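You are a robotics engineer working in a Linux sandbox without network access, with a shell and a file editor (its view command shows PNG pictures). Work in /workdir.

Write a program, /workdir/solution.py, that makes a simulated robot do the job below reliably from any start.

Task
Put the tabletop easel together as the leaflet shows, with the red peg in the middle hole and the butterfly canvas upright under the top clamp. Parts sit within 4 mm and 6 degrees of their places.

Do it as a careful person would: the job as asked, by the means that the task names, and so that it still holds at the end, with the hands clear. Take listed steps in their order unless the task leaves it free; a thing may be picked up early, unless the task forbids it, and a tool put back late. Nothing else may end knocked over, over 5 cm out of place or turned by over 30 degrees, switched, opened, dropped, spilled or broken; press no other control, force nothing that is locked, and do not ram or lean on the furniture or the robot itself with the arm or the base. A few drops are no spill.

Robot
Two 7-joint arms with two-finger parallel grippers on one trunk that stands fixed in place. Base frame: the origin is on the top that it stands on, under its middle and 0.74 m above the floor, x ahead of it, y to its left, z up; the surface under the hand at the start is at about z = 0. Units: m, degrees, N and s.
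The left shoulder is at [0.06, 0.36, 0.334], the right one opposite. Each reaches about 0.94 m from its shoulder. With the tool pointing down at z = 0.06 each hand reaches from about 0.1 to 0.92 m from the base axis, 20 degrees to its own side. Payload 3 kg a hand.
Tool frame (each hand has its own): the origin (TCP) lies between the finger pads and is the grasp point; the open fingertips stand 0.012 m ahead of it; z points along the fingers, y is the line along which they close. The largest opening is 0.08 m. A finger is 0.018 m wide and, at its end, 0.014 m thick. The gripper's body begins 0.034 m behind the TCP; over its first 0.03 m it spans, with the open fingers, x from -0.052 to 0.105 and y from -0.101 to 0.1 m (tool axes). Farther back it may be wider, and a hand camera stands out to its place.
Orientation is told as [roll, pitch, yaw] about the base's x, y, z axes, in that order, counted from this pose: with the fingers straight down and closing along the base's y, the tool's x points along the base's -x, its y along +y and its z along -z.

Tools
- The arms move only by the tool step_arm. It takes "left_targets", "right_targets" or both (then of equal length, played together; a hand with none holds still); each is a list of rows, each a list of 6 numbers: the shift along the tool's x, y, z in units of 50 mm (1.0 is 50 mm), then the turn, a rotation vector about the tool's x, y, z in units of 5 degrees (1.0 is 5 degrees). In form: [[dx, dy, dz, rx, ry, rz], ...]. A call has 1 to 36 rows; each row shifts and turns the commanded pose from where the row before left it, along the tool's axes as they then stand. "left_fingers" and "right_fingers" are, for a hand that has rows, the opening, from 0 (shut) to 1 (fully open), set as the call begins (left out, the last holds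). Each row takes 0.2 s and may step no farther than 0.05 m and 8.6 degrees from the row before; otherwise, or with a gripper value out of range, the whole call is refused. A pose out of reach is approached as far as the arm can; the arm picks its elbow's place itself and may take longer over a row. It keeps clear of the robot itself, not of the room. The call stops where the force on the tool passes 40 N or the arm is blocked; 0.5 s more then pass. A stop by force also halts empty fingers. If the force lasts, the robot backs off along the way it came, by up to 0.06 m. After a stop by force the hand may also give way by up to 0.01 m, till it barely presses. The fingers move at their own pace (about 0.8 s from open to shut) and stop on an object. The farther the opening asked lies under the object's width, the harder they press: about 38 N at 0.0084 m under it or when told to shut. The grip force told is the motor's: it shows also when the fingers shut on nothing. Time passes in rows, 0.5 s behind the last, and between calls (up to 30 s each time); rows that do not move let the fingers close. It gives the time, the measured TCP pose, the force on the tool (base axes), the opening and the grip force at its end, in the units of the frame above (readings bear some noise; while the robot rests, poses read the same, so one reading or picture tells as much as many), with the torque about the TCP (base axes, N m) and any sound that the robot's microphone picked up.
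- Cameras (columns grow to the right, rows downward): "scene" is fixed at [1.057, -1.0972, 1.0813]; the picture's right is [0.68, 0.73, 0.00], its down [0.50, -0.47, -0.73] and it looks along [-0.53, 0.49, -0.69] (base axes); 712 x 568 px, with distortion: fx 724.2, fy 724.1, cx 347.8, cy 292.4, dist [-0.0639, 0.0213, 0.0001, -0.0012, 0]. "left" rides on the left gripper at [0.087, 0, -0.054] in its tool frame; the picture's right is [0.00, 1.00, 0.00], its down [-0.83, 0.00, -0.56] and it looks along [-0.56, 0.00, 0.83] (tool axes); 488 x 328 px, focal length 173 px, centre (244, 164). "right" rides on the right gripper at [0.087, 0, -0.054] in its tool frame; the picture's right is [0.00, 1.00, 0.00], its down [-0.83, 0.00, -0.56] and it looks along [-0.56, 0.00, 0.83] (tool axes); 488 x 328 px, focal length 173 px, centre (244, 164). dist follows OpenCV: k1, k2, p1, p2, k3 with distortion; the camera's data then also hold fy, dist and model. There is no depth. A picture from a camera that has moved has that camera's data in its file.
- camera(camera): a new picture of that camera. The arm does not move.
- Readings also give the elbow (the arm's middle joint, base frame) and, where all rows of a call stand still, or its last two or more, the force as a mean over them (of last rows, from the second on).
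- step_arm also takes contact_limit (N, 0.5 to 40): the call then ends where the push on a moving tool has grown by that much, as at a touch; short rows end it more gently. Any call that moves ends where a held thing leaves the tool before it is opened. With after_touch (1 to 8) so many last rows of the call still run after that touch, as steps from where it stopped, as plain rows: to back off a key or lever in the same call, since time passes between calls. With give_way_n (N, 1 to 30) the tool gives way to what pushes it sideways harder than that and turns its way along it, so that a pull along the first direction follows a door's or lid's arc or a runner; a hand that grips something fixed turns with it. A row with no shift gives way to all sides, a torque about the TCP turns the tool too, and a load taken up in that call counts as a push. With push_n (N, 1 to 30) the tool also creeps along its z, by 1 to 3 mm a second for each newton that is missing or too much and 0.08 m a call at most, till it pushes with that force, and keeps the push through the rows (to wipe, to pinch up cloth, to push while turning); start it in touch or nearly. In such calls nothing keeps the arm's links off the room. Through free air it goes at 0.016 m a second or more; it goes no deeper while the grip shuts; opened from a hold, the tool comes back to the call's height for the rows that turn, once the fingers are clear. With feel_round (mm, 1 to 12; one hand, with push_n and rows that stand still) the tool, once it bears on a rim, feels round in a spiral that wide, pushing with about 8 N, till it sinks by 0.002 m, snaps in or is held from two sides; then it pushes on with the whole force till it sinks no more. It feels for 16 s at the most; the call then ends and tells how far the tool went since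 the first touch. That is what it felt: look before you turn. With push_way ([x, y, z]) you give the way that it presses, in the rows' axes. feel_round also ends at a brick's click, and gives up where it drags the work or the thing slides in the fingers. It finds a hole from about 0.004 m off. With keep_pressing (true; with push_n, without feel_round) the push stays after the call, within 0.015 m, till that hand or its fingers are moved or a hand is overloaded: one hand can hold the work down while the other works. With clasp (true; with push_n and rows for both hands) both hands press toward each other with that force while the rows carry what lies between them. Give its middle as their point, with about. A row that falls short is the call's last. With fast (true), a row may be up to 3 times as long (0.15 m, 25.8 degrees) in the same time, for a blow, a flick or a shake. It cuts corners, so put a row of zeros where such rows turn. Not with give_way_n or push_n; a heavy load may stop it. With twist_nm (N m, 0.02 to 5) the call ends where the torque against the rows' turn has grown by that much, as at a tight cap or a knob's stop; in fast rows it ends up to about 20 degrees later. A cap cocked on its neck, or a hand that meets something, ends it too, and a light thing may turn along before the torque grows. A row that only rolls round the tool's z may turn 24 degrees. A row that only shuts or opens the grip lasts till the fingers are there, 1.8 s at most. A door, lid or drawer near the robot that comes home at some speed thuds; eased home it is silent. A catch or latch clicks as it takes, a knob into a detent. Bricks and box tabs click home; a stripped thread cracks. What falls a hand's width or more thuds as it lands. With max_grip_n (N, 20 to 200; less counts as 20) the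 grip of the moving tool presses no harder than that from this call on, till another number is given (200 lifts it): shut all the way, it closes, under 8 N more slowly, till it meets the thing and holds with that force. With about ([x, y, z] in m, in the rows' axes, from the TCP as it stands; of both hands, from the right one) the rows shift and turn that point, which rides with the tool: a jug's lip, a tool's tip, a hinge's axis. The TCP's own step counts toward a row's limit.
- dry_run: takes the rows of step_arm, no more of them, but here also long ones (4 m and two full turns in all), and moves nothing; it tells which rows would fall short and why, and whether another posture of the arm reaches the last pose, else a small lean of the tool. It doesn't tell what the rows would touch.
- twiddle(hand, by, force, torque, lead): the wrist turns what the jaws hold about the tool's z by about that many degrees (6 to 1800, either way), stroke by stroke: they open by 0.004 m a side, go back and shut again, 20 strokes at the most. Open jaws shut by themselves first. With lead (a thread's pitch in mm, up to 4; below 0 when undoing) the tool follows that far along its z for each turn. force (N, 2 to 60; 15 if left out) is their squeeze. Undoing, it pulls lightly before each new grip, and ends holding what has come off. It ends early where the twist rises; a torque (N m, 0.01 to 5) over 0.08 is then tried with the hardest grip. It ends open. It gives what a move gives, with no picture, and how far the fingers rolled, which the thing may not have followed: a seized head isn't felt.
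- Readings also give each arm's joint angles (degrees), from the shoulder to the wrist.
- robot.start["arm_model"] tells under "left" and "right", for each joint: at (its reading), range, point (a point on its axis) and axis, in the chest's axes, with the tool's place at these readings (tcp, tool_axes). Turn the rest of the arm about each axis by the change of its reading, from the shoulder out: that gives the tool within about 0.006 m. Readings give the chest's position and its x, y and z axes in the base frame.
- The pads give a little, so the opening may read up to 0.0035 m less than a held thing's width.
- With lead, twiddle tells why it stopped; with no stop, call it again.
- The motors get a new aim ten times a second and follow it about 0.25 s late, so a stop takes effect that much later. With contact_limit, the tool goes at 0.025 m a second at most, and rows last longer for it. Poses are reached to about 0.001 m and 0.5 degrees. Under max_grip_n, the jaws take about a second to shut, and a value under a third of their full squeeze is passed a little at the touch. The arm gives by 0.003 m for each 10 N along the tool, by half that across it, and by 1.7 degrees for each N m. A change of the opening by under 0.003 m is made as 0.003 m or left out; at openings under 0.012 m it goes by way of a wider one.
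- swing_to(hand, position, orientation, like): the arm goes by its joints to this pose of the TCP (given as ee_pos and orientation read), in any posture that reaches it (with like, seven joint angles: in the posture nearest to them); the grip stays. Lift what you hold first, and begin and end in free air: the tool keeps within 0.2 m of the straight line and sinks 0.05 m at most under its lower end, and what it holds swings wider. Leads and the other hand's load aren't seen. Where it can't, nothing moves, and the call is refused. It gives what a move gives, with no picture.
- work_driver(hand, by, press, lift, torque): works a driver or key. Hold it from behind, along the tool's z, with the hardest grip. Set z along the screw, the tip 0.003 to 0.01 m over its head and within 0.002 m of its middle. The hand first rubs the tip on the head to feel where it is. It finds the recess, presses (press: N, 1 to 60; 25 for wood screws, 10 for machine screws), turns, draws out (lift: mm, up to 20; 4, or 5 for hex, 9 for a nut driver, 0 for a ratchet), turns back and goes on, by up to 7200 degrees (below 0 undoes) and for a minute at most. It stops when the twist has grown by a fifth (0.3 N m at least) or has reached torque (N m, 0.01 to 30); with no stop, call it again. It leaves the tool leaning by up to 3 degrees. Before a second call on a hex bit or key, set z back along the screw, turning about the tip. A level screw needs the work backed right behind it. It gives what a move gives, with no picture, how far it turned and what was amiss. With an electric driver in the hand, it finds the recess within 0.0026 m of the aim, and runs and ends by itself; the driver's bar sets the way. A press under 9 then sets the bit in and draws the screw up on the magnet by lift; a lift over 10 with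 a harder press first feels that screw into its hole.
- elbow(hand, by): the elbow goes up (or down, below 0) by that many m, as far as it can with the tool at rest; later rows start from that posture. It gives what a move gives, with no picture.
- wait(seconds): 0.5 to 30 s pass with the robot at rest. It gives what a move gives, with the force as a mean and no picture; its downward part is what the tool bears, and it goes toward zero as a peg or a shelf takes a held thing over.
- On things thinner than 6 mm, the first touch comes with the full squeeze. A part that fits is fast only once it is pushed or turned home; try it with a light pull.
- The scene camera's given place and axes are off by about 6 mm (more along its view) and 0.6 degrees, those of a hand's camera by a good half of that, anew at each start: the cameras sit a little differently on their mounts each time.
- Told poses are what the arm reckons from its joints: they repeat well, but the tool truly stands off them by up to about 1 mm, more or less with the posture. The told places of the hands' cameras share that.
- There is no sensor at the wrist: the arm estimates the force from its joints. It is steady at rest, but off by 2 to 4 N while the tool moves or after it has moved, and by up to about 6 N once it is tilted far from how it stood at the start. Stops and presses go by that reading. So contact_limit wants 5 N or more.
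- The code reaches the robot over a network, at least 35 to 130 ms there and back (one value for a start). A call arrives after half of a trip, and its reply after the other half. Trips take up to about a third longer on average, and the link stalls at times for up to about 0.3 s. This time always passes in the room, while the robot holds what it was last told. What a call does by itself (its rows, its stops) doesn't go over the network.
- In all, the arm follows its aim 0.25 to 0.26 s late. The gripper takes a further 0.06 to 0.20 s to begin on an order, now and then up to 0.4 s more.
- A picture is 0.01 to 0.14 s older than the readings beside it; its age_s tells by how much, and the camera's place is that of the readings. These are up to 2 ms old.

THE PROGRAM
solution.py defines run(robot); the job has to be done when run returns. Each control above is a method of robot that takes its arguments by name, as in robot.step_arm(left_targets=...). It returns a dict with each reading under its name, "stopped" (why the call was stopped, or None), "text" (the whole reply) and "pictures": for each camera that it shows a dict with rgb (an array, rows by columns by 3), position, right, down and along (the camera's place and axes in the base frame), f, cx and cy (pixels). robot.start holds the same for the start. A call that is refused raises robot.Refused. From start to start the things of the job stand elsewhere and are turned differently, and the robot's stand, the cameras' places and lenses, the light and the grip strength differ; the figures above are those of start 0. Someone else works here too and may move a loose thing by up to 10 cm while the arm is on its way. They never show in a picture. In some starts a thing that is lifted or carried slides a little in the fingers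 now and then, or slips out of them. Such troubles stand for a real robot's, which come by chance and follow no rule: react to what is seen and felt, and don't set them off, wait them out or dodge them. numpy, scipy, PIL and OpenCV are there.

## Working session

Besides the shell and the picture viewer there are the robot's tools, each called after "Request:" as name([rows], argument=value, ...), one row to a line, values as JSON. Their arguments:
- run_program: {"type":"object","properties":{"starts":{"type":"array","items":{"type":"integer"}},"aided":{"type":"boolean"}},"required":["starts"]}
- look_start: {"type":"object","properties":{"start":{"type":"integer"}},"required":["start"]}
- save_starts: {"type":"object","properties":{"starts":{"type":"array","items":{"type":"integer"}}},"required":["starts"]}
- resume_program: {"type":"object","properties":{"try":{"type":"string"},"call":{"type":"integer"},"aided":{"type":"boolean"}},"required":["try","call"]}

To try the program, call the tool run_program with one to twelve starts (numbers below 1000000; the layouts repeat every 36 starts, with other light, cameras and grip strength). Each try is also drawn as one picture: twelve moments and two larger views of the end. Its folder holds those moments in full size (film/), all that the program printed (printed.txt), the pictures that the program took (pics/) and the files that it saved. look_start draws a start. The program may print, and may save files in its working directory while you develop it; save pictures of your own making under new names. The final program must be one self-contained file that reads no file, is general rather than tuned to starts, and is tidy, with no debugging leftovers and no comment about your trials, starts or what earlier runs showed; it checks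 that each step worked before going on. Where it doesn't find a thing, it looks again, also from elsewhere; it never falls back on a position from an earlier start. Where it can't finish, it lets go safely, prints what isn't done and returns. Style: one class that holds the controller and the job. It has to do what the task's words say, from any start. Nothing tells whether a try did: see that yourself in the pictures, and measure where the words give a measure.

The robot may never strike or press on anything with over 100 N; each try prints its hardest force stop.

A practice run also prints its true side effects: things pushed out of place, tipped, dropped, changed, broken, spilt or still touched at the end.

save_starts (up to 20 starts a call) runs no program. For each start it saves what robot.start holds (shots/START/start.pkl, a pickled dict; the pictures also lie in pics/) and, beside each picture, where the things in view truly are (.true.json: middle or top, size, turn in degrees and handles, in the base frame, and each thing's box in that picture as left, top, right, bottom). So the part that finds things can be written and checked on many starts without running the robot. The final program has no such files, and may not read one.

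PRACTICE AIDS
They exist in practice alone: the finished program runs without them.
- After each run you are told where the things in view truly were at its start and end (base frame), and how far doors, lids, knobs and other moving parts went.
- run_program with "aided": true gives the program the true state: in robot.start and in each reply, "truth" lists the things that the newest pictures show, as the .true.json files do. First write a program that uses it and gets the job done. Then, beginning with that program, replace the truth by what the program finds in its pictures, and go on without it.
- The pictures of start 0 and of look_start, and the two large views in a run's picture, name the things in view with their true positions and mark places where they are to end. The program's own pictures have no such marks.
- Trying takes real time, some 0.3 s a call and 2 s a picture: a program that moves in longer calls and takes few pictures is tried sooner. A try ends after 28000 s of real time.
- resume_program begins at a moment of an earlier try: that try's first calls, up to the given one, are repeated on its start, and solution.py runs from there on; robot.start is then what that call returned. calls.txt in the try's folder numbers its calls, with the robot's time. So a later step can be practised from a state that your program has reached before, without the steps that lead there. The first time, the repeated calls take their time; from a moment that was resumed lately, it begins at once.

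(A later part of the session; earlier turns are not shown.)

```bash
cd /workdir; wc -l dev/core.py dev/job.py; cat dev/mk.sh dev/final.sh; cat dev/core.py
```

```text
  968 dev/core.py
  449 dev/job.py
 1417 total
#!/bin/bash
# usage: [DROPS='{...}' SALT=n] mk.sh [run call]
cd /workdir; cat dev/core.py dev/job.py > dev/easel.py
cat dev/easel.py dev/log.py > solution.py
if [ -n "$1" ]; then echo "RESUME = ('$1', $2)" >> solution.py; else echo "RESUME = None" >> solution.py; fi
if [ -n "$DROPS" ]; then echo "DROPS, SALT = $DROPS, ${SALT:-0}" >> solution.py; fi
python3 -m py_compile solution.py && python3 -m pyflakes dev/easel.py 2>/dev/null; true
#!/bin/bash
cd /workdir; cat dev/core.py dev/job.py > dev/easel.py
python3 - <<'P'
import re
s=open('dev/easel.py').read()
s=s.replace("    def probe(self, text):\n        pass\n\n","")
s=re.sub(r"\n +self\.probe\(.*\)(?=\n)","",s)
s=s.replace("            for name in STEPS[len(self.built):]:\n                self.build(name)","            for name in STEPS:\n                self.build(name)")
assert 'probe' not in s
open('solution.py','w').write(s)
P
python3 -m py_compile solution.py; python3 -m pyflakes solution.py; wc solution.py
"""Puts the tabletop easel together with the right arm, guided by its hand camera.

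Lengths are in mm and angles in degrees. A pose is a 4x4 matrix, and a box is the 4x4 matrix
that maps the cube [-1, 1]^3 onto it. In a part's frame x is its width, -y its front and z up.
"""
import contextlib
import itertools

import cv2
import numpy as np
from numpy.linalg import inv, norm
from scipy.spatial.transform import Rotation


def move(x=0.0, y=0.0, z=0.0):
    pose = np.eye(4)
    pose[:3, 3] = x, y, z
    return pose


def turn(axes, degrees):
    pose = np.eye(4)
    pose[:3, :3] = Rotation.from_euler(axes, degrees, degrees=True).as_matrix()
    return pose


def twist(six):
    """The pose for a shift and a rotation vector."""
    pose = move(*six[:3])
    pose[:3, :3] = Rotation.from_rotvec(six[3:], degrees=True).as_matrix()
    return pose


def untwist(pose):
    return np.r_[pose[:3, 3], Rotation.from_matrix(pose[:3, :3]).as_rotvec(degrees=True)]


def apply(pose, points):
    return np.asarray(points) @ pose[:3, :3].T + pose[:3, 3]


def bearing(pose):
    return np.degrees(np.arctan2(pose[1, 0], pose[0, 0]))


def pointing(point, into, ahead, tilt):
    """The tool at a point: its fingers point along into, tilted towards ahead, the side that its camera is on."""
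    pose = move(*point)
    pose[:3, :3] = np.c_[ahead, np.cross(into, ahead), into]
    return pose @ turn('y', tilt)


def levelled(pose, column):
    """The pose turned about its origin so that one of its axes comes level."""
    axis, origin = pose[:3, column], move(*pose[:3, 3])
    return origin @ twist(np.r_[0, 0, 0, np.degrees(np.cross(axis, axis * (1, 1, 0)))]) @ inv(origin) @ pose


def blocks(*spans):
    """Boxes from spans (x0, x1, y0, y1, z0, z1)."""
    return np.array([move(*np.add(s[::2], s[1::2]) / 2) @ np.diag([*np.abs(np.subtract(s[1::2], s[::2])) / 2, 1])
                     for s in spans]).reshape(-1, 4, 4)


def collar(half, front, back, low, high):
    """Four boxes round the hole that takes the mast."""
    x, y = 12.4, 8.4
    return blocks((-half, -x, front, back, low, high), (x, half, front, back, low, high),
                  (-x, x, front, -y, low, high), (-x, x, y, back, low, high))


X, Y, Z = np.eye(3)
DOWN = turn('y', 180)
LENS = np.array([87, 0, -54])
STEPS = ('foot', 'mast', 'peg', 'ledge', 'canvas', 'clamp')
SOCKET, SOCKET_DEPTH = move(0, 28.5, 66.2) @ turn('x', -12), 40
MAST, HOLES = 290, (62, 88, 114)
SHAPES = {
    'foot': np.r_[blocks((-87, -63, -95, 95, 0, 18.3), (63, 87, -95, 95, 0, 18.3), (-63, 63, -85.6, -61.3, 0, 16.5),
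                         (-63, 63, -11.6, 56.4, 0, 16.5)), SOCKET @ collar(28, -20, 20, -56, 0)],
    'mast': blocks((-12, 12, -8, 8, 0, MAST - 3.5), (-9.5, 9.5, -5.5, 5.5, MAST - 3.5, MAST)),
    'peg': blocks((-6, 6, -18, 0, -6, 6), (-2.5, 2.5, 0, 20, -2.5, 2.5)),
    'ledge': np.r_[collar(24, -36, 19, 0, 18), blocks((-75, -24, -36, -3.8, 0, 18), (24, 75, -36, -3.8, 0, 18),
                                                      (-75, 75, -36, -29.6, 18, 25))],
    'canvas': blocks((-65, 65, -8.5, 8.5, 0, 130)),
    'clamp': np.r_[collar(26, -36, 19, 0, 18), blocks((-26, 26, -36, -29.6, -7, 0))],
    'board': blocks((-170, 170, -105, 105, 0, 6)),
    'leaflet': move(0, -96, 0) @ turn('x', -19.5) @ blocks((-210, 210, 0, 3, 0, 281)),
}
MIDDLES = {'foot': (0, 0, 10), 'mast': (0, 0, 145), 'peg': (0, -5, 0), 'ledge': (0, -15, 9), 'canvas': (0, 0, 65),
           'clamp': (0, -8.5, 9), 'board': (0, 0, 3), 'leaflet': (0, -96, 0)}
# The rests, rails and cradle on the parts board.
FIXTURES = blocks((-118, -108, -2, 32, 6, 13), (108, 118, -2, 32, 6, 13), (15, 105, 62, 98, 6, 20),
                  (32, 39, -78, -37, 6, 14), (64, 71, -78, -37, 6, 14), (104, 136, -72, -59, 6, 9))
TABLE = blocks((-500, 1200, -1200, 1200, -100, 0))
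# The trunk, the arms' bases, the furniture beyond the table and the wall on the left.
ROOM = blocks((-22, 22, -22, 22, 0, 1200), (-130, 75, -48, 48, 0, 110), (-90, 140, -450, -270, 0, 200),
              (-90, 140, 270, 450, 0, 200), (440, 1000, 100, 700, -700, 200), (-500, 1200, 490, 900, -700, 1500))
# Balls that stand for an arm: a place along its joints, a joint and a step aside along its axis, and the radius.
BALLS = np.array([(1, 1, -75, 65), (1, 1, 75, 65), (1.5, 1, 0, 60), (2, 3, 0, 60), (3, 3, -55, 58), (3, 3, 55, 58), (3.2, 5, 0, 65),
                  (3.4, 5, 0, 65), (3.6, 5, 0, 65), (3.8, 5, 0, 65), (4, 5, 0, 70), (3.75, 5, 70, 42), (4, 5, 75, 52)])
HAND = blocks((-20, 20, -102, 102, -50, -36), (-32, 32, -102, 102, -104, -50), (-52, -28, -16, 16, -85, -47))
WRIST = np.r_[blocks((-44, 44, -44, 44, -290, -104), (-35, 35, -95, -44, -160, -110), (28, 85, -10, 10, -100, -70)),
              move(93, 0, -68.5) @ turn('y', -34) @ blocks((-12, 12, -14, 14, -17, 17))]
# Each part's host, and its place on the host. The mast leans back as far as its socket lets it.
SAG = move(z=20) @ turn('x', -0.9) @ move(z=-20)
PLACES = {'mast': ('foot', SOCKET @ move(z=-SOCKET_DEPTH)), 'peg': ('mast', move(0, -8, HOLES[1])),
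          'ledge': ('mast', move(z=HOLES[1] + 8.5)), 'canvas': ('ledge', move(0, -17.5, 18)),
          'clamp': ('mast', move(z=HOLES[1] + 8.5 + 18 + 130))}
# How each thing lies at first, and a mix of red, green and blue in which its top stands out.
RESTS = {'foot': move(), 'board': move(), 'leaflet': move(), 'mast': move(145, 0, 21) @ turn('zy', (-90, -90)),
         'peg': move(z=14.5), 'ledge': move(z=6), 'clamp': move(z=12), 'canvas': move(z=6)}
# The ways in which a fallen part may come to rest: turns about x and y, and the height of what it lies on.
FALLS = {'foot': [(0, 0, 3)], 'mast': [(90, 0, 3), (0, 90, 3), (90, 0, 18), (0, 90, 18)], 'peg': [(0, 0, 3), (90, 0, 3)],
         'ledge': [(x, 0, 3) for x in (0, 180, 90, -90)] + [(0, 0, 18)],
         'canvas': [(x, 0, 3) for x in (0, 25, 45, 62, 74, 82, 90)] + [(90, 0, 20)],
         'clamp': [(x, 0, 3) for x in (0, 180, 90, -90)] + [(0, 90, 3), (0, -90, 3)]}
# The turns that leave the canvas's outline as it is.
TWINS = {'canvas': [move(z=65) @ turn('yz', (a, b)) @ move(z=-65) for a in (0, 90, 180, 270) for b in (0, 180)]}
# Where a part can be held however it lies: a point, the axis along which the fingers close, and the width.
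HOLDS = {'foot': [], 'mast': [((0, 0, z), axis, width) for z in (100, 145, 190) for axis, width in ((X, 24), (Y, 16))],
         'peg': [((0, -9, 0), X, 17), ((0, -9, 0), Z, 17)], 'canvas': [((x, 0, z), Y, 17) for x in (-48, 48) for z in (17, 113)],
         'ledge': [((0, 8, 9), X, 48), ((0, -8.5, 9), Y, 55)]
         + [(point, axis, width) for x in (-50, 50) for point, axis, width in (((x, -19.9, 9), Y, 32.2), ((x, -33, 12.5), Z, 25))],
         'clamp': [((0, -8.5, 9), X, 52), ((0, -8.5, 9), Y, 55), ((0, 10, 9), Z, 18)]}
# Level spots on and beside the board, in its frame.
SPOTS = (-40, -20, 6), (-255, -40, 0), (255, -10, 0), (255, 60, 0)
BERTHS = {'mast': move(0, 15) @ turn('z', 180), 'peg': move(120, -55), 'canvas': move(60, 80)}
TINTS = {'peg': [(0.6, -0.9, 0.3)], 'board': [(-1, 0, 1)], 'leaflet': [(-0.5, 0, 1)]}
WOOD = [(1, 0, -1), (0.33, 0.33, 0.33)]
TABLE_TOP, TABLE_BACK = (100, 580, -900, 180), (-150, 250, -950, -500)
# Camera places for the survey, each with the hand's heading and pitch.
OUTLOOKS = (((420, -550, 330), -95, 15), ((350, -580, 380), -10, 20), ((400, -620, 320), 70, 15),
            ((420, -270, 320), 95, 15), ((370, -260, 380), 10, 20), ((420, -120, 330), -55, 15))
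SEEDS = np.array([[a, -10, 0, 120, b, 60, c] for a in (-40, 30) for b in (-70, 0, 70) for c in (-150, -45, 60)], float)
PARKED = move(550, 170, 550) @ DOWN, np.array([22.0, 0, 0, 85, 0, 95, 22])
HOVER, HINGE, LEAN, CORNER = 60, 120, 15, np.array([12, 8])
TILTS, TRIES, SEEN = np.arange(-45, 53, 7.5), 12, 0.36


class Easel:
    """The arm's controller, its sight and the job."""

    def __init__(self, robot):
        self.robot = robot
        self.edges = {name: self.outline(name) for name in SHAPES}
        self.poses, self.built = {}, []
        self.target = self.held = self.in_hand = self.held_width = self.pickup = None
        self.misses = self.fumbles = 0
        self.easel_lost = self.butterfly_seen = False
        self.random = np.random.default_rng(0)
        self.reply = robot.start
        self.use('right')
        picture = robot.start['pictures']['right']
        camera = move(*np.multiply(picture['position'], 1000))
        camera[:3, :3] = Rotation.from_matrix(np.c_[picture['right'], picture['down'], picture['along']]).as_matrix()
        self.mount = inv(self.tool) @ camera

    # ---- The arm's model

    def use(self, hand):
        """Makes this the arm that is moved and planned for. The other one stands still and is kept clear of."""
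        self.load_arm('left' if hand == 'right' else 'right')
        self.other_arm = self.limbs(self.joints)
        self.load_arm(hand)

    def load_arm(self, hand):
        start, self.hand = self.robot.start, hand
        self.read(self.reply)
        self.aim, model = self.tool, start['arm_model'][hand]
        chest = move(*np.multiply(start['chest position'], 1000))
        chest[:3, :3] = np.transpose(start['chest axes'])
        self.zero, self.limits = np.array(model['at']), np.array(model['range'])
        self.pivots = apply(chest, np.multiply(model['point'], 1000))
        self.axes = np.array(model['axis']) @ chest[:3, :3].T
        self.axes /= norm(self.axes, axis=1, keepdims=True)
        self.flange = chest @ move(*np.multiply(model['tcp'], 1000))
        self.flange[:3, :3] = Rotation.from_matrix(chest[:3, :3] @ np.transpose(model['tool_axes'])).as_matrix()

    def forward(self, postures):
        """Tool poses, joint places and joint axes for rows of joint angles."""
        count = len(postures)
        spins = Rotation.from_rotvec(((postures - self.zero)[..., None] * self.axes).reshape(-1, 3), degrees=True)
        spins = spins.as_matrix().reshape(count, 7, 3, 3)
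        link = np.tile(np.eye(4), (count, 1, 1))
        points, axes = np.empty((2, count, 7, 3))
        for i in range(7):
            points[:, i], axes[:, i] = link[:, :3, :3] @ self.pivots[i] + link[:, :3, 3], link[:, :3, :3] @ self.axes[i]
            link[:, :3, :3] = link[:, :3, :3] @ spins[:, i]
            link[:, :3, 3] = points[:, i] - link[:, :3, :3] @ self.pivots[i]
        return link @ self.flange, points, axes

    def strain(self, postures):
        """How awkward postures are, and the slope of that."""
        low = np.maximum(35 - (postures - self.limits[:, 0]), 0)
        high = np.maximum(35 - (self.limits[:, 1] - postures), 0)
        weights = np.array([0.3, 0, 1, 0, 0.4, 0, 0]) / 90 ** 2
        return (((low ** 2 + high ** 2) / 400 + weights * postures ** 2).sum(1),
                2 * ((high - low) / 400 + weights * postures))

    def inverse(self, pose, postures, steps=40):
        """Easy postures that reach the pose, each found from one of those given, and which of them do reach it."""
        for step in range(steps):
            tools, points, axes = self.forward(postures)
            twists = Rotation.from_matrix(pose[:3, :3] @ tools[:, :3, :3].transpose(0, 2, 1)).as_rotvec()
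            error = np.c_[(pose[:3, 3] - tools[:, :3, 3]) / 250, twists]
            jacobian = np.concatenate([np.cross(axes, tools[:, None, :3, 3] - points) / 250, axes], axis=2)
            solver = jacobian @ inv(jacobian.transpose(0, 2, 1) @ jacobian + 0.005 * np.eye(6))
            ease = -np.clip(3 * self.strain(postures)[1], -0.1, 0.1) * (step < steps - 6)
            change = ease + (solver @ (error - (ease[:, None] @ jacobian)[:, 0])[..., None])[..., 0]
            change *= np.minimum(1, 0.4 / (np.abs(change).max(1, keepdims=True) + 1e-9))
            postures = np.clip(postures + np.degrees(change), self.limits[:, 0] + 4, self.limits[:, 1] - 4)
        return postures, np.abs(error).max(1) < 0.003

    # ---- Clearance

    @staticmethod
    def gaps(boxes, others):
        """For each box a lower bound of its distance from the others, by separating axes."""
        a, b = boxes.reshape(-1, 4, 4), others
        faces = b[:, :3, :3] / norm(b[:, :3, :3], axis=1, keepdims=True)
        apart = (np.abs(np.einsum('ijk,jkl->ijl', a[:, None, :3, 3] - b[:, :3, 3], faces)) - norm(b[:, :3, :3], axis=1)
                 - np.abs(a[:, None, :3, :3].transpose(0, 1, 3, 2) @ faces).sum(2)).max(2)
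        i, j = np.nonzero(apart < 30)
        u, v = a[i, :3, :3].transpose(0, 2, 1), b[j, :3, :3].transpose(0, 2, 1)
        axes = np.concatenate([u, v, np.cross(u[:, :, None], v[:, None]).reshape(-1, 9, 3) + 1e-9], axis=1)
        axes /= norm(axes, axis=2, keepdims=True)
        spread = np.abs(axes @ np.concatenate([u, v], axis=1).transpose(0, 2, 1)).sum(2)
        apart[i, j] = (np.abs(axes @ (a[i, :3, 3] - b[j, :3, 3])[..., None])[..., 0] - spread).max(1)
        return apart.min(1).reshape(boxes.shape[:-2])

    @staticmethod
    def fingers(inner, outer):
        """The room that the fingers take between two openings."""
        return blocks(*[(-x, x, side * inner / 2, side * (outer / 2 + thick), low, high) for side in (-1, 1)
                        for x, thick, low, high in ((9, 14, -8, 12), (10, 20, -22, -8), (11, 26, -36, -22))])

    def obstacles(self, *without):
        boxes = [self.other_arm, TABLE, ROOM] + [pose @ SHAPES[name] for name, pose in self.poses.items() if name not in (*without, self.held)]
        if 'board' in self.poses:
            boxes.append(self.poses['board'] @ FIXTURES)
        return np.concatenate(boxes)

    def balls(self, postures):
        """The middles of the arm's balls, as poses. The left arm is the mirror image of the right."""
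        _, points, axes = self.forward(postures)
        shares, aside = np.maximum(1 - np.abs(BALLS[:, :1] - np.arange(7)), 0), BALLS[:, 2:3] * (1 if self.hand == 'right' else -1)
        balls = np.tile(np.eye(4), (len(points), len(BALLS), 1, 1))
        balls[..., :3, 3] = shares @ points + aside * axes[:, BALLS[:, 1].astype(int)]
< truncated lines 273-760 >
...2) for tilt in (52, 45, 35) for high in (2, 7.5)]
        if name == 'peg':
            return [(abs(tilt + 20) / 5 + height - 9, pointing((0, -16, height), -Z, -Y, tilt), 17)
                    for tilt in (-25, -20, -15) for height in (9, 9.8)]
        if name == 'ledge':
            return [(abs(tilt - 45) / 10 + abs(x - 62) / 10 + (z - 17) / 3, pointing((side * x, -19.9, z), -Z, -side * X, tilt), 32.2)
                    for side in (-1, 1) for x in (56, 62, 68, 74) for tilt in (45, 38, 30) for z in (17, 20)]
        if name == 'canvas':
            return [(abs(tilt - 42) / 10 + (18 - inset) / 8, pointing((side * (65 - inset), 0, 131 - inset), -Z, -side * X, tilt), 17)
                    for side in (-1, 1) for tilt in (50, 42, 34, 25) for inset in (18, 10)]
        return [(abs(tilt - 32) / 15 + (z - 17) / 3, pointing((0, -8.5, z) - back * ahead, -Z, ahead, tilt), 52 if ahead[1] else 55)
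                for ahead in (X, -X, Y, -Y) for tilt in (42, 32, 20, 8) for back in (4, 12) for z in (17, 20)]

    def holds(self, name):
        """Ways to lift a part however it lies, told as the grips are."""
        found = []
        for (point, axis, width), into, side, tilt, back in itertools.product(HOLDS[name], (X, Y, Z, -X, -Y, -Z), (-1, 1), TILTS, (0, 6, 11)):
            if not axis @ into and into @ self.poses[name][2, :3] < -0.55:
                grip = pointing(point, into, side * np.cross(axis, into), tilt) @ move(z=-back)
                if self.gaps(grip @ np.r_[self.fingers(width + 2, width + 22), HAND, WRIST], SHAPES[name]).min() > 0:
                    found.append((back / 6, grip, width))
        return found

    @staticmethod
    def backed(tool, distance):
        """The tool drawn back from a grip: upwards, or lengthwise where one finger is over the other."""
        return tool @ move(z=-distance) if abs(tool[2, 1]) > 0.25 else move(z=distance) @ tool

    def goals(self, name):
        """The ways in which a part may go in, each with a cost: the part's pose in place and, for the mast, its lean."""
        if name == 'foot':
            return [(0, move(self.poses['board'][0, 3] + 40, -690) @ turn('z', -170), None)]
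        host, place = PLACES[name]
        goal = self.poses[host] @ place
        if name == 'mast':
            return [(cost, goal @ turn('z', spin), np.array([side, front])) for side in (-1, 1)
                    for cost, spin, front in ((0, 0, -1), (5, 180, 1))]
        if name == 'peg':
            return [(abs(roll) / 60, goal @ turn('y', roll), None) for roll in (-40, 40, -55, 55)]
        return [(0, goal, None)]

    @staticmethod
    def leaning(goal, lean, angle, inset, depth):
        """The mast leaning both ways, with its low corner so far inside the socket's corner and below the rim."""
        return (goal @ move(*lean * (CORNER - inset), SOCKET_DEPTH - depth)
                @ twist((0, 0, 0, -lean[1] * angle, lean[0] * angle, 0)) @ move(*-lean * CORNER))

    def approach(self, name, goal, lean, grip):
        """A part's poses on its way home: in sight of its host, at the entry, and in place."""
        back = 20 * (self.misses % 2)
        if name == 'mast':
            entry = self.leaning(goal, lean, LEAN, 5, -8)
            return [move(*(goal @ grip)[:2, 2] * -(60 + back), 25) @ entry, entry, goal]
        if name == 'foot':
            offsets = (0, 0, 30), (0, 0, 30)
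        elif name == 'peg':
            offsets = (0, -26, 0) - (65 + back) * grip[:3, 2], (0, -22, 0) - 25 * grip[:3, 2]
        elif name == 'canvas':
            offsets = (0, -45 - back, 25), (0, -1, 12)
        else:
            rise = MAST - PLACES[name][1][2, 3]
            offsets = (0, -90 - back, rise + 12), (0, 0, rise + 4)
        return [goal @ move(*offset) for offset in offsets] + [goal]

    def tightness(self, tools, boxes, obstacles):
        """A cost that grows as the hand comes near things; the fingertips may come nearer than the rest."""
        gaps = self.gaps(np.array(tools)[:, None] @ np.r_[boxes, HAND, WRIST], obstacles).min(0)
        tips, rest = gaps[:len(boxes)].min(), gaps[len(boxes):].min()
        return np.inf if tips < -1.5 or rest < 1 else 3 / (tips + 2) + 6 / rest

    def plan_placing(self, name, grip, width):
        """The cheapest way to put a part in place with this grip: the cost, which goal, and the posture to begin in."""
        obstacles = self.obstacles(name)
        best = (np.inf, None, None)
        for index, (cost, goal, lean) in enumerate(self.goals(name)):
            tools = [pose @ grip for pose in self.approach(name, goal, lean, grip)]
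            tools.append(tools[-1] @ move(z=-HOVER))
            between = tools[1] @ twist(untwist(inv(tools[1]) @ tools[2]) / 2)
            cost += self.tightness(tools + [between], self.fingers(width, width + 14), obstacles)
            if cost < best[0]:
                strain, posture = self.posture(tools, obstacles)
                best = min(best, (cost + strain, index, posture), key=lambda option: option[0])
        return best

    def parkings(self, name, grip, width, count):
        """Ways to set a part down on a free spot, as far as can be right way up, the best first: cost, tool pose and posture."""
        obstacles, options = self.obstacles(name), []
        load, fingers = inv(grip) @ SHAPES[name], self.fingers(width, width + 14)
        for spot, heading, tilt in itertools.product(SPOTS, range(0, 360, 45), TILTS):
            spot = apply(self.poses['board'], spot)
            tool = pointing(spot, -Z, turn('z', heading)[:3, 0], tilt)
            up, boxes = (tool @ inv(grip))[2, :3], tool @ np.r_[load, fingers, HAND, WRIST]
            if np.abs(up).max() > 0.99:
                tool[2, 3] += spot[2] + 4 - (boxes[:, 2, 3] - np.abs(boxes[:, 2, :3]).sum(1)).min()
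                part = tool @ inv(grip)
                wrong = {'mast': abs(up[2]), 'peg': abs(up[1])}.get(name, 1 - up[2])
                x, _, z = apply(part, MIDDLES[name])
                cramped, near_edge = max(420 - norm((spot - self.pivots[0])[:2]), 0), max(x - self.poses['board'][0, 3] - 60, 0)
                cost = 15 * wrong + z / 10 + cramped / 40 + near_edge / 10 + self.random.uniform(0, 2)
                options.append((cost + self.tightness([tool], np.r_[load, fingers], obstacles), tool))
        for cost, tool in sorted(options, key=lambda option: option[0])[:count]:
            strain, posture = self.posture([move(z=HOVER) @ tool, tool], obstacles) if cost < np.inf else (np.inf, None)
            if strain < np.inf:
                yield cost + strain, tool, posture

    def plan_parking(self, name, grip, width):
        return next(self.parkings(name, grip, width, 12), (np.inf, None, None))

    def handy(self, name, pose):
        """Tells whether the part whose turn it is could go straight to its place if it lay like this."""
        known, self.poses = self.poses, {**self.poses, name: pose}
        plan = name == STEPS[len(self.built)] and self.plan_grasp(name, self.grips(name), self.plan_placing)
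        self.poses = known
        return bool(plan)

    def reaches(self, paths, opening, obstacles):
        """Those paths of the tool that are clear and that the arm can follow: a cost, the path and the posture to begin in."""
        for tools in paths:
            cost = self.tightness(tools, self.fingers(opening, opening), obstacles)
            strain, posture = self.posture(tools, obstacles) if cost < 10 else (np.inf, None)
            if strain < np.inf:
                yield cost + strain, tools, posture

    @staticmethod
    def clasps(side):
        """Ways to set one corner of the shut fingertips on the flat canvas's side, in the frame of the hinge."""
        for (camera, lean), yaw, roll in itertools.product(((1, 12), (1, 22), (-1, 35)), (-50, -30, -12, 12, 30, 50), (-14, 0, 14)):
            grip = turn('xy', (roll, yaw)) @ pointing((0, 0, 0), -Y, camera * side * X, -camera * lean)
            corners = apply(grip, [(x, y, 12) for x in (-9, 9) for y in (-14, 14)])
            corner = corners[np.argmin(side * corners[:, 0])]
            height = corner[1] - corners[:, 1].min()
            if height < 11:
                yield move(65 * side, max(height - 6.5, 0)) @ move(*-corner) @ grip

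    def hinge_paths(self, obstacles):
        """Paths for a hinge near an edge of the flat canvas, the shortest first: lifted level, over a free spot and down."""
        paths = []
        for hinge in self.poses['canvas'] @ TWINS['canvas'] @ move(z=HINGE):
            level = move(*-hinge[:3, 3]) @ levelled(hinge, 0)
            upright = turn('z', bearing(hinge)) @ move(z=4) @ SHAPES['canvas']
            for spot in [hinge[:3, 3] * (1, 1, 0), *apply(self.poses['board'], SPOTS)]:
                if hinge[2, 1] > 0 and self.gaps(move(*spot) @ upright, obstacles).min() > 3:
                    lowering = [move(*spot + (HINGE + rise) * Z) @ level for rise in (40, -3)]
                    paths.append([hinge, move(*hinge[:2, 3], HINGE + 45) @ level, *lowering])
        return sorted(paths, key=lambda path: norm(path[1] - path[2]) + self.random.uniform(0, 100))

    def clasp_options(self, hand, side, path, obstacles):
        """The ways for one hand to go along a hinge's path: a cost, its side, grip and posture, and its limbs on the way."""
        self.use(hand)
        frames, options = [move(z=HOVER) @ path[0] @ move(x=10 * side), *path], []
        for cost, tools, posture in self.reaches([frames @ grip for grip in self.clasps(side)], 0, obstacles):
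            postures = list(itertools.accumulate(tools, lambda last, tool: self.inverse(tool, last[None], 20)[0][0], initial=posture))
            if np.abs(np.array(postures)[..., None] - self.limits).min() > 12:
                options.append((cost, (side, inv(path[0]) @ tools[1], posture), [self.limbs(posture) for posture in postures]))
        return options

    def plan_clasping(self):
        """A way to take the flat canvas between both hands: the hinge's path, and each hand's side, grip and posture."""
        obstacles = self.obstacles('canvas')[len(self.other_arm):]
        for path in self.hinge_paths(obstacles)[:10]:
            side = 1 if path[0][1, 0] < 0 else -1
            pairs = itertools.product(self.clasp_options('left', -side, path, obstacles), self.clasp_options('right', side, path, obstacles))
            for left, right in sorted(pairs, key=lambda pair: pair[0][0] + pair[1][0]):
                if all(self.gaps(*limbs).min() > 12 for limbs in zip(left[2], right[2])):
                    return path, {'left': left[1], 'right': right[1]}
        return ()

    def drags(self, obstacles):
        """Ways to shift the flat canvas, the best first: over nothing new, and to where both hands reach it well."""
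        canvas, ways = self.poses['canvas'], []
        x, y, _ = apply(canvas, MIDDLES['canvas'])
        heading = bearing(canvas)
        start, floor = move(x, y), turn('z', heading) @ blocks((-65, 65, -65, 65, 2, 40))
        before = np.array([self.gaps(start @ floor, box[None])[0] for box in obstacles])
        walls = (before > 0) | (obstacles[:, 2, 3] > 30)
        for dx, dy, yaw in self.random.uniform((-80, -150, -40), (160, 150, 40), (800, 3)):
            frames = np.array([start @ twist((dx * k, dy * k, 0, 0, 0, yaw * k)) for k in np.linspace(0, 1, 7)])
            gaps = np.array([self.gaps(frames @ floor, box[None]).min() for box in obstacles[walls & (before < 220)]])
            if np.all(gaps > np.minimum(before[walls & (before < 220)], 7) - 2):
                off = np.hypot(x + dx - self.poses['board'][0, 3] - 50, max(abs(y + dy + 220) - 120, 0))
                ways.append((off / 15 + abs((heading + yaw + 25) % 90 - 45) / 15, frames[::3] @ inv(start)))
        return [shifts for _, shifts in sorted(ways, key=lambda way: way[0])]

    def plan_dragging(self):
        """A way to drag the flat canvas under two fingertips: the tool's poses and a posture."""
        obstacles, face = self.obstacles('canvas'), apply(self.poses['canvas'], MIDDLES['canvas']) + 26 * Z
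        for shifts in self.drags(obstacles[len(self.other_arm) + 1:])[:24:4]:
            for ahead, tilts in ((0, (-28, 0, 28)), (15, (-43, 43))):
                presses = [pointing(face + ahead * X, -Z, turn('z', heading)[:3, 0], tilt) for heading in range(0, 360, 30) for tilt in tilts]
                options = list(self.reaches([[move(z=HOVER) @ press, *shifts @ press] for press in presses], 70, obstacles))
                if options:
                    return min(options, key=lambda option: option[0])[1:]
        return ()

    def plan_grasp(self, name, grips, plan_next):
        """The best of these grips for taking a part and going on with it: the grip, its slant, width and opening, and a posture.

        On a part that lies askew the fingers may close at a slant, on the level, which sets it straight.
        """
        pose, obstacles, options = self.poses[name], self.obstacles(name), []
        for cost, grip, width in grips:
            ways = [(0.5, move(), 22), (0.9, move(), 12)]
            if 0.1 < abs((pose @ grip)[2, 1]) < 0.5:
                ways.append((5, inv(pose @ grip) @ levelled(pose @ grip, 1), 24))
            for extra, slant, spare in ways:
                tools = [self.backed(pose @ grip @ slant, distance) for distance in (HOVER, 40, 20, 8, 0)]
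                extra += self.tightness(tools, self.fingers(width, width + spare), obstacles)
                extra += self.random.uniform(0, 2) * max(self.fumbles - 1, 0)
                options.append((cost + extra, grip, slant, width, width + spare, [tools[0], tools[-1]]))
        best = (np.inf,)
        for cost, grip, slant, width, opening, tools in sorted(options, key=lambda option: option[0]):
            if cost + 1 >= best[0]:
                break
            strain, posture = self.posture(tools, obstacles)
            if cost + strain < best[0]:
                cost += strain + plan_next(name, grip, width)[0]
                best = min(best, (cost, grip, slant, width, opening, posture), key=lambda option: option[0])
        return best[1:]

    def hindrances(self, name):
        """The neighbours that have to go, if that is enough to get hold of a part."""
        gaps = {part: self.gaps(self.poses[name] @ SHAPES[name], self.poses[part] @ SHAPES[part]).min()
                for part in STEPS[len(self.built):] if part != name}
        known, near = self.poses, sorted((part for part in gaps if gaps[part] < 80), key=gaps.get)
        for count in range(len(near)):
            self.poses = {part: pose for part, pose in known.items() if part not in near[:count + 1]}
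            plan = self.plan_clasping() if self.flat(name) else self.plan_grasp(name, self.holds(name), self.plan_parking)
            self.poses = known
            if plan:
                return near[count::-1]
        return []
```

```bash
cd /workdir; sed -n 225,500p dev/core.py
```

```text
        u, v = a[i, :3, :3].transpose(0, 2, 1), b[j, :3, :3].transpose(0, 2, 1)
        axes = np.concatenate([u, v, np.cross(u[:, :, None], v[:, None]).reshape(-1, 9, 3) + 1e-9], axis=1)
        axes /= norm(axes, axis=2, keepdims=True)
        spread = np.abs(axes @ np.concatenate([u, v], axis=1).transpose(0, 2, 1)).sum(2)
        apart[i, j] = (np.abs(axes @ (a[i, :3, 3] - b[j, :3, 3])[..., None])[..., 0] - spread).max(1)
        return apart.min(1).reshape(boxes.shape[:-2])

    @staticmethod
    def fingers(inner, outer):
        """The room that the fingers take between two openings."""
        return blocks(*[(-x, x, side * inner / 2, side * (outer / 2 + thick), low, high) for side in (-1, 1)
                        for x, thick, low, high in ((9, 14, -8, 12), (10, 20, -22, -8), (11, 26, -36, -22))])

    def obstacles(self, *without):
        boxes = [self.other_arm, TABLE, ROOM] + [pose @ SHAPES[name] for name, pose in self.poses.items() if name not in (*without, self.held)]
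        if 'board' in self.poses:
            boxes.append(self.poses['board'] @ FIXTURES)
        return np.concatenate(boxes)

    def balls(self, postures):
        """The middles of the arm's balls, as poses. The left arm is the mirror image of the right."""
        _, points, axes = self.forward(postures)
        shares, aside = np.maximum(1 - np.abs(BALLS[:, :1] - np.arange(7)), 0), BALLS[:, 2:3] * (1 if self.hand == 'right' else -1)
        balls = np.tile(np.eye(4), (len(points), len(BALLS), 1, 1))
        balls[..., :3, 3] = shares @ points + aside * axes[:, BALLS[:, 1].astype(int)]
        return balls

    def limbs(self, posture):
        """Boxes that stand for the arm from its shoulder to its fingertips."""
        cubes = self.balls(posture[None])[0] @ blocks(*np.outer(BALLS[:, 3], (-1, 1) * 3))
        return np.r_[cubes, self.forward(posture[None])[0][0] @ np.r_[HAND, WRIST, self.fingers(0, 80)]]

    def arm_gaps(self, postures, obstacles):
        """The clearance of elbow and forearm from the obstacles and from the wall behind them."""
        balls, radii = self.balls(postures)[:, BALLS[:, 0] >= 3], BALLS[BALLS[:, 0] >= 3, 3]
        return (np.minimum(self.gaps(balls, obstacles), balls[..., 0, 3] + 215) - radii).min(1)

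    def posture(self, poses, obstacles, seeds=SEEDS):
        """The cost of following the poses in turn, and the best posture to begin in."""
        first = postures = seeds
        cost = np.zeros(len(seeds))
        for index, pose in enumerate(poses):
            before = postures
            postures, reached = self.inverse(pose, before, 20 if index else 40)
            if index:
                reached &= np.abs(postures - before).max(1) < 70
            else:
                first = postures
            cost += np.where(reached, self.strain(postures)[0], np.inf) / len(poses)
            cost += np.where(self.arm_gaps(postures, obstacles) > 5, 0, np.inf)
            if np.isinf(cost).all():
                break
        cost += 0.1 * (((first - self.joints) / 90) ** 2).sum(1)
        return cost.min(), first[cost.argmin()]

    # ---- Motion

    def read(self, reply):
        self.reply = reply
        self.tool = move(*np.multiply(reply[f'{self.hand}_ee_pos'], 1000)) @ turn('xyz', reply[f'{self.hand}_orientation']) @ DOWN
        self.joints = np.array(reply[f'{self.hand}_joint angles'])
        self.opening = reply[f'{self.hand}_grip_width'] * 1000

    def accept(self, reply, aim):
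        """Takes in the reply to a move that aimed the tool at a pose, and returns why it was stopped, if it was."""
        self.read(reply)
        self.aim = self.tool if reply['stopped'] else aim @ twist(0.3 * untwist(inv(aim) @ self.tool))
        if self.held and self.opening < self.held_width - 5:
            name, self.held = self.held, None
            self.poses.pop(name)
            raise RuntimeError(f'the {name} slipped out of the fingers')
        return reply['stopped']

    def swing(self, pose, posture):
        """Moves the arm by its joints, and tells whether it found a way."""
        angles = Rotation.from_matrix((pose @ DOWN)[:3, :3]).as_euler('xyz', degrees=True)
        try:
            reply = self.robot.swing_to(hand=self.hand, position=(pose[:3, 3] / 1000).tolist(), orientation=angles.tolist(),
                                        like=[float(angle) for angle in posture])
        except self.robot.Refused:
            return False
        if self.accept(reply, pose):
            raise RuntimeError(f'the {self.hand} arm was stopped on its way')
        return True

    @staticmethod
    def rows(poses):
        return [(untwist(inv(a) @ b) / (50, 50, 50, 5, 5, 5)).round(6).tolist() for a, b in zip(poses, poses[1:])]

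    @staticmethod
    def line(start, end, step, angle=6):
        """Poses on the straight way from one to another, the last included, at most a step and an angle apart."""
        way = untwist(inv(start) @ end)
        count = int(max(norm(way[:3]) / step, norm(way[3:]) / angle)) + 1
        return [start @ twist(way * (k + 1) / count) for k in range(count)]

    def step(self, **arguments):
        try:
            self.read(self.robot.step_arm(**arguments))
        except self.robot.Refused as refusal:
            raise RuntimeError(f'the arm refused a move: {refusal}') from refusal
        return self.reply

    def follow(self, poses, **options):
        """Steps the tool through poses, a row for each, and returns why it was stopped, if it was."""
        rows = self.rows([self.aim, *poses])
        for k in range(0, len(rows), 36):
            if self.accept(self.step(**{f'{self.hand}_targets': rows[k:k + 36]}, **options), poses[:k + 36][-1]):
                return self.reply['stopped']
        return ''

    def slide(self, goal, step=20.0, touch=None, about=(0, 0, 0)):
        """Moves a point of the tool straight to the goal, so many mm a row, and tells whether it was stopped."""
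        start, way = self.aim @ move(*about), untwist(inv(self.aim @ move(*about)) @ goal @ move(*about))
        count = int(max(norm(goal[:3, 3] - self.aim[:3, 3]) / step, norm(way[3:]) / 6)) + 1
        poses = [start @ twist(way * (k + 1) / count) @ inv(move(*about)) for k in range(count)]
        stopped = self.follow(poses, **({'contact_limit': touch} if touch else {}))
        if "row's line" in stopped:
            share = apply(inv(start) @ self.tool, about) @ way[:3] / (way[:3] @ way[:3] + 1e-6)
            self.aim = start @ twist(way * share) @ inv(move(*about))
        return bool(stopped)

    def jaws(self, opening):
        self.follow([self.aim], **{f'{self.hand}_fingers': min(opening / 80, 1.0)})

    def hand_gaps(self, tools, obstacles):
        """The clearance of the hand and its load at each tool pose."""
        body = [HAND, WRIST, self.fingers(self.opening, self.opening)]
        if self.held:
            body.append(self.in_hand @ SHAPES[self.held])
        return self.gaps(np.array(tools)[:, None] @ np.concatenate(body), obstacles).min(1)

    def open_air(self, pose, obstacles):
        """The lowest pose straight above this one where the hand and its load have room to swing."""
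        poses = [move(z=rise) @ pose for rise in range(0, 220, 10)]
        gaps = self.hand_gaps(poses, obstacles)
        passable = np.minimum.accumulate(gaps) > min(gaps[0], 4) - 1
        return poses[np.argmax(np.minimum(gaps, 25) * passable)]

    @staticmethod
    def between(start, end, step):
        """Postures on the way from one to another, the last included, at most a step apart."""
        return np.linspace(start, end, int(norm(end - start) / step) + 2)[1:]

    def rate(self, stops, obstacles):
        """The cost of a route, and by what share it lacks clearance. A load should stay low and well inside the table."""
        postures = np.concatenate([stops[:1]] + [self.between(a, b, 4) for a, b in zip(stops, stops[1:])])
        tools = self.forward(postures)[0]
        gaps = np.minimum(self.hand_gaps(tools, obstacles), self.arm_gaps(postures, obstacles) + 20)
        near_ends = np.minimum(gaps[[0, -1]] - 2, 18) + 0.6 * norm(postures[:, None] - stops[[0, -1]], axis=2)
        wanted = np.minimum(near_ends.min(1), {None: 45, 'foot': 25}.get(self.held, 35))
        lack = np.maximum((wanted - gaps) / np.maximum(wanted, 15), 0)
        exposure = np.full(len(tools), 40.0)
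        if self.held:
            boxes = (tools @ self.in_hand)[:, None] @ SHAPES[self.held]
            stray = (np.abs(boxes[..., 0, 3] - self.poses['board'][0, 3] + 15) + np.abs(boxes[..., 0, :3]).sum(2)).max(1)
            exposure += boxes[:, 0, 2, 3] + 0.007 * stray ** 2
        return 10 * lack.max() + lack.sum() + exposure.sum() / 1000, lack.max()

    def route(self, start, end, obstacles):
        """Postures that lead clear of everything from one posture to another, found by shifting stops on the way."""
        def shifted(posture, shift, spin=(0, 0, 0)):
            return self.inverse(move(*shift) @ self.forward(posture[None])[0][0] @ twist((0, 0, 0, *spin)), posture[None], 10)[0][0]

        stops = np.array([start + share * (end - start) for share in (0, 0.15, 0.5, 0.8, 1)])
        cost, lack = self.rate(stops, obstacles)
        if lack < 0.05 and not self.held:
            return [start, end]
        places, straight = self.forward(stops)[0][:, :3, 3], stops
        for x, z in itertools.product((0, 45, 90), (60, 110, 170)):
            lane = [(self.poses['board'][0, 3] + x - places[k, 0] if self.held else 0, 0, z - places[k, 2]) for k in (1, 2, 3)]
            tried = np.array([start, *map(shifted, straight[1:4], lane), end])
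            cost, lack, stops = min((cost, lack, stops), (*self.rate(tried, obstacles), tried), key=lambda option: option[0])
        for trial in range(600):
            tried, (first, last) = stops.copy(), np.sort(self.random.integers(1, 4, 2))
            shift = self.random.normal(0, self.random.choice((15, 40, 120)), 3)
            spin = self.random.normal(0, self.random.choice((0, 12)), 3)
            tried[first:last + 1] = [shifted(stop, shift, spin) for stop in stops[first:last + 1]]
            cost, lack, stops = min((cost, lack, stops), (*self.rate(tried, obstacles), tried), key=lambda option: option[0])
            if lack < 0.1 + trial / 1200 and trial >= (350 if self.held else 80):
                return stops
        raise RuntimeError('no clear way was found')

    def advance(self, start, end):
        """Takes the arm from one posture to the next: a load in slow rows, the empty hand in a swing."""
        tools = self.forward(self.between(start, end, 2))[0]
        if self.held or not self.swing(tools[-1], end):
            if 'force' in self.follow(tools):
                raise RuntimeError('the hand met something on its way')
            self.probe(f'advance {np.abs(self.joints - end).max():.0f}')
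            if np.abs(self.joints - end).max() > 12:
                self.swing(tools[-1], end)
        if norm((self.tool - tools[-1])[:3, 3]) > 15:
            raise RuntimeError('the arm fell short on its way')

    def travel(self, pose, posture=None):
        """Rises to open air, moves the arm over and comes down to the pose."""
        obstacles = self.obstacles()
        if posture is None:
            cost, posture = self.posture([pose], obstacles)
            if np.isinf(cost):
                raise RuntimeError('a pose is out of reach')
        raised, above = self.open_air(self.aim, obstacles), self.open_air(pose, obstacles)
        if raised[2, 3] > self.aim[2, 3] + 1:
            self.slide(raised)
        stops = self.route(self.joints, self.inverse(above, posture[None])[0][0], obstacles)
        stops = [stops[0], *np.concatenate([self.between(a, b, 70) for a, b in zip(stops, stops[1:])])]
        for start, end in zip(stops, stops[1:]):
            self.advance(start, end)
        if above[2, 3] > pose[2, 3] + 1 and self.slide(pose, touch=8):
            raise RuntimeError('the hand met something on its way down')

    # ---- Sight

    @staticmethod
    def outline(name):
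        """Points along a thing's bevelled edges, each with the normals of the two faces that meet there."""
        def spoke(k):
            return np.array([np.cos(k * np.pi / 12), 0, np.sin(k * np.pi / 12)])

        def rim(radius, y, z, face, sense=1, step=1):
            return [(radius * spoke(k) + (0, y, z), face * Y, sense * spoke(k)) for k in np.arange(0, 24, step)]

        if name == 'peg':
            sides = [((8.5 if y < 0 else 3.75) * spoke(k) + y * Y, spoke(k - 0.5), spoke(k + 0.5))
                     for k in range(24) for y in np.arange(-16.5, 16, 1.5)]
            return np.array(rim(8.7, -17.3, 0, -1, step=0.4) + rim(8.7, 0, 0, 1, step=0.4) + rim(2.6, 20, 0, 1, step=3) + sides)
        found, unit = [], inv(SHAPES[name])
        for box, axis, s, t in itertools.product(SHAPES[name], range(3), (-1, 1), (-1, 1)):
            u, v, w = box[:3, axis], s * box[:3, (axis + 1) % 3], t * box[:3, (axis + 2) % 3]
            count = int(norm(u)) + 1
            points = box[:3, 3] + v + w + np.outer((2 * np.arange(count) + 1) / count - 1, u)
            v, w = v / norm(v), w / norm(w)
            for side in (v - w, w - v, v + w):
                local = (points + 0.2 * side) @ unit[:, :3, :3].transpose(0, 2, 1) + unit[:, None, :3, 3]
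                points = points[~(np.abs(local) <= 1).all(2).any(0)]
            found += [(point - 0.25 * (v + w), v, w) for point in points]
        if name == 'mast':
            for z, side in itertools.product(HOLES, (-1, 1)):
                found += rim(4, 8 * side, z, side, -1)
        return np.array(found)

    @staticmethod
    def hidden(boxes, points, eye):
        unit = inv(boxes)
        spin, length = unit[:, :3, :3].transpose(0, 2, 1), norm(eye - points, axis=1)
        start, way = points @ spin + unit[:, None, :3, 3], (eye - points) / length[:, None] @ spin + 1e-12
        enter, leave = ((-np.sign(way) - start) / way).max(2), ((np.sign(way) - start) / way).min(2)
        return (np.minimum(leave, length) - np.maximum(enter, 0) > 0.4).any(0)

    def look(self):
        picture = self.robot.camera(camera='right')['pictures']['right']
        hand = np.r_[HAND, self.fingers(self.opening - 2, self.opening + 4)]
        return {'image': cv2.GaussianBlur(picture['rgb'].astype(np.float32), (0, 0), 0.6), 'tool': self.tool,
                'f': picture['f'], 'centre': np.array([picture['cx'], picture['cy']]) - 0.5,
                'hand': self.tool @ move(1.5, 0, 1.5) @ hand}

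    def project(self, view, points):
        """Pixels, places in the camera's frame, and which points are in the picture."""
        local = apply(inv(view['tool'] @ self.mount), points)
        pixels = local[:, :2] / np.maximum(local[:, 2:], 1) * view['f'] + view['centre']
        return pixels, local, (local[:, 2] > 20) & (np.abs(pixels - view['centre']) < view['centre'] - 4).all(1)

    @staticmethod
    def colours(view, pixels):
        return cv2.remap(view['image'], pixels.astype(np.float32), None, cv2.INTER_LINEAR, borderMode=cv2.BORDER_REPLICATE)

    def visible(self, view, name, pose, boxes):
        edges, eye = self.edges[name], (view['tool'] @ self.mount)[:3, 3]
        points, normals = apply(pose, edges[:, 0]), edges[:, 1:] @ pose[:3, :3].T
        facing = np.einsum('nij,nj->ni', normals, eye - points) > 0
        sharp = ((normals[:, 0] * normals[:, 1]).sum(1) < 0.5) & (name != 'peg')
        _, local, inside = self.project(view, points)
        stride = 1 if name == 'peg' else np.clip(local[:, 2] // 120, 1, 3)
        keep = inside & facing.any(1) & (sharp | ~facing.all(1)) & (np.arange(len(points)) % stride == 0)
        keep[keep] = ~self.hidden(np.r_[boxes, view['hand']], (points + 0.25 * normals.sum(1))[keep], eye)
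```

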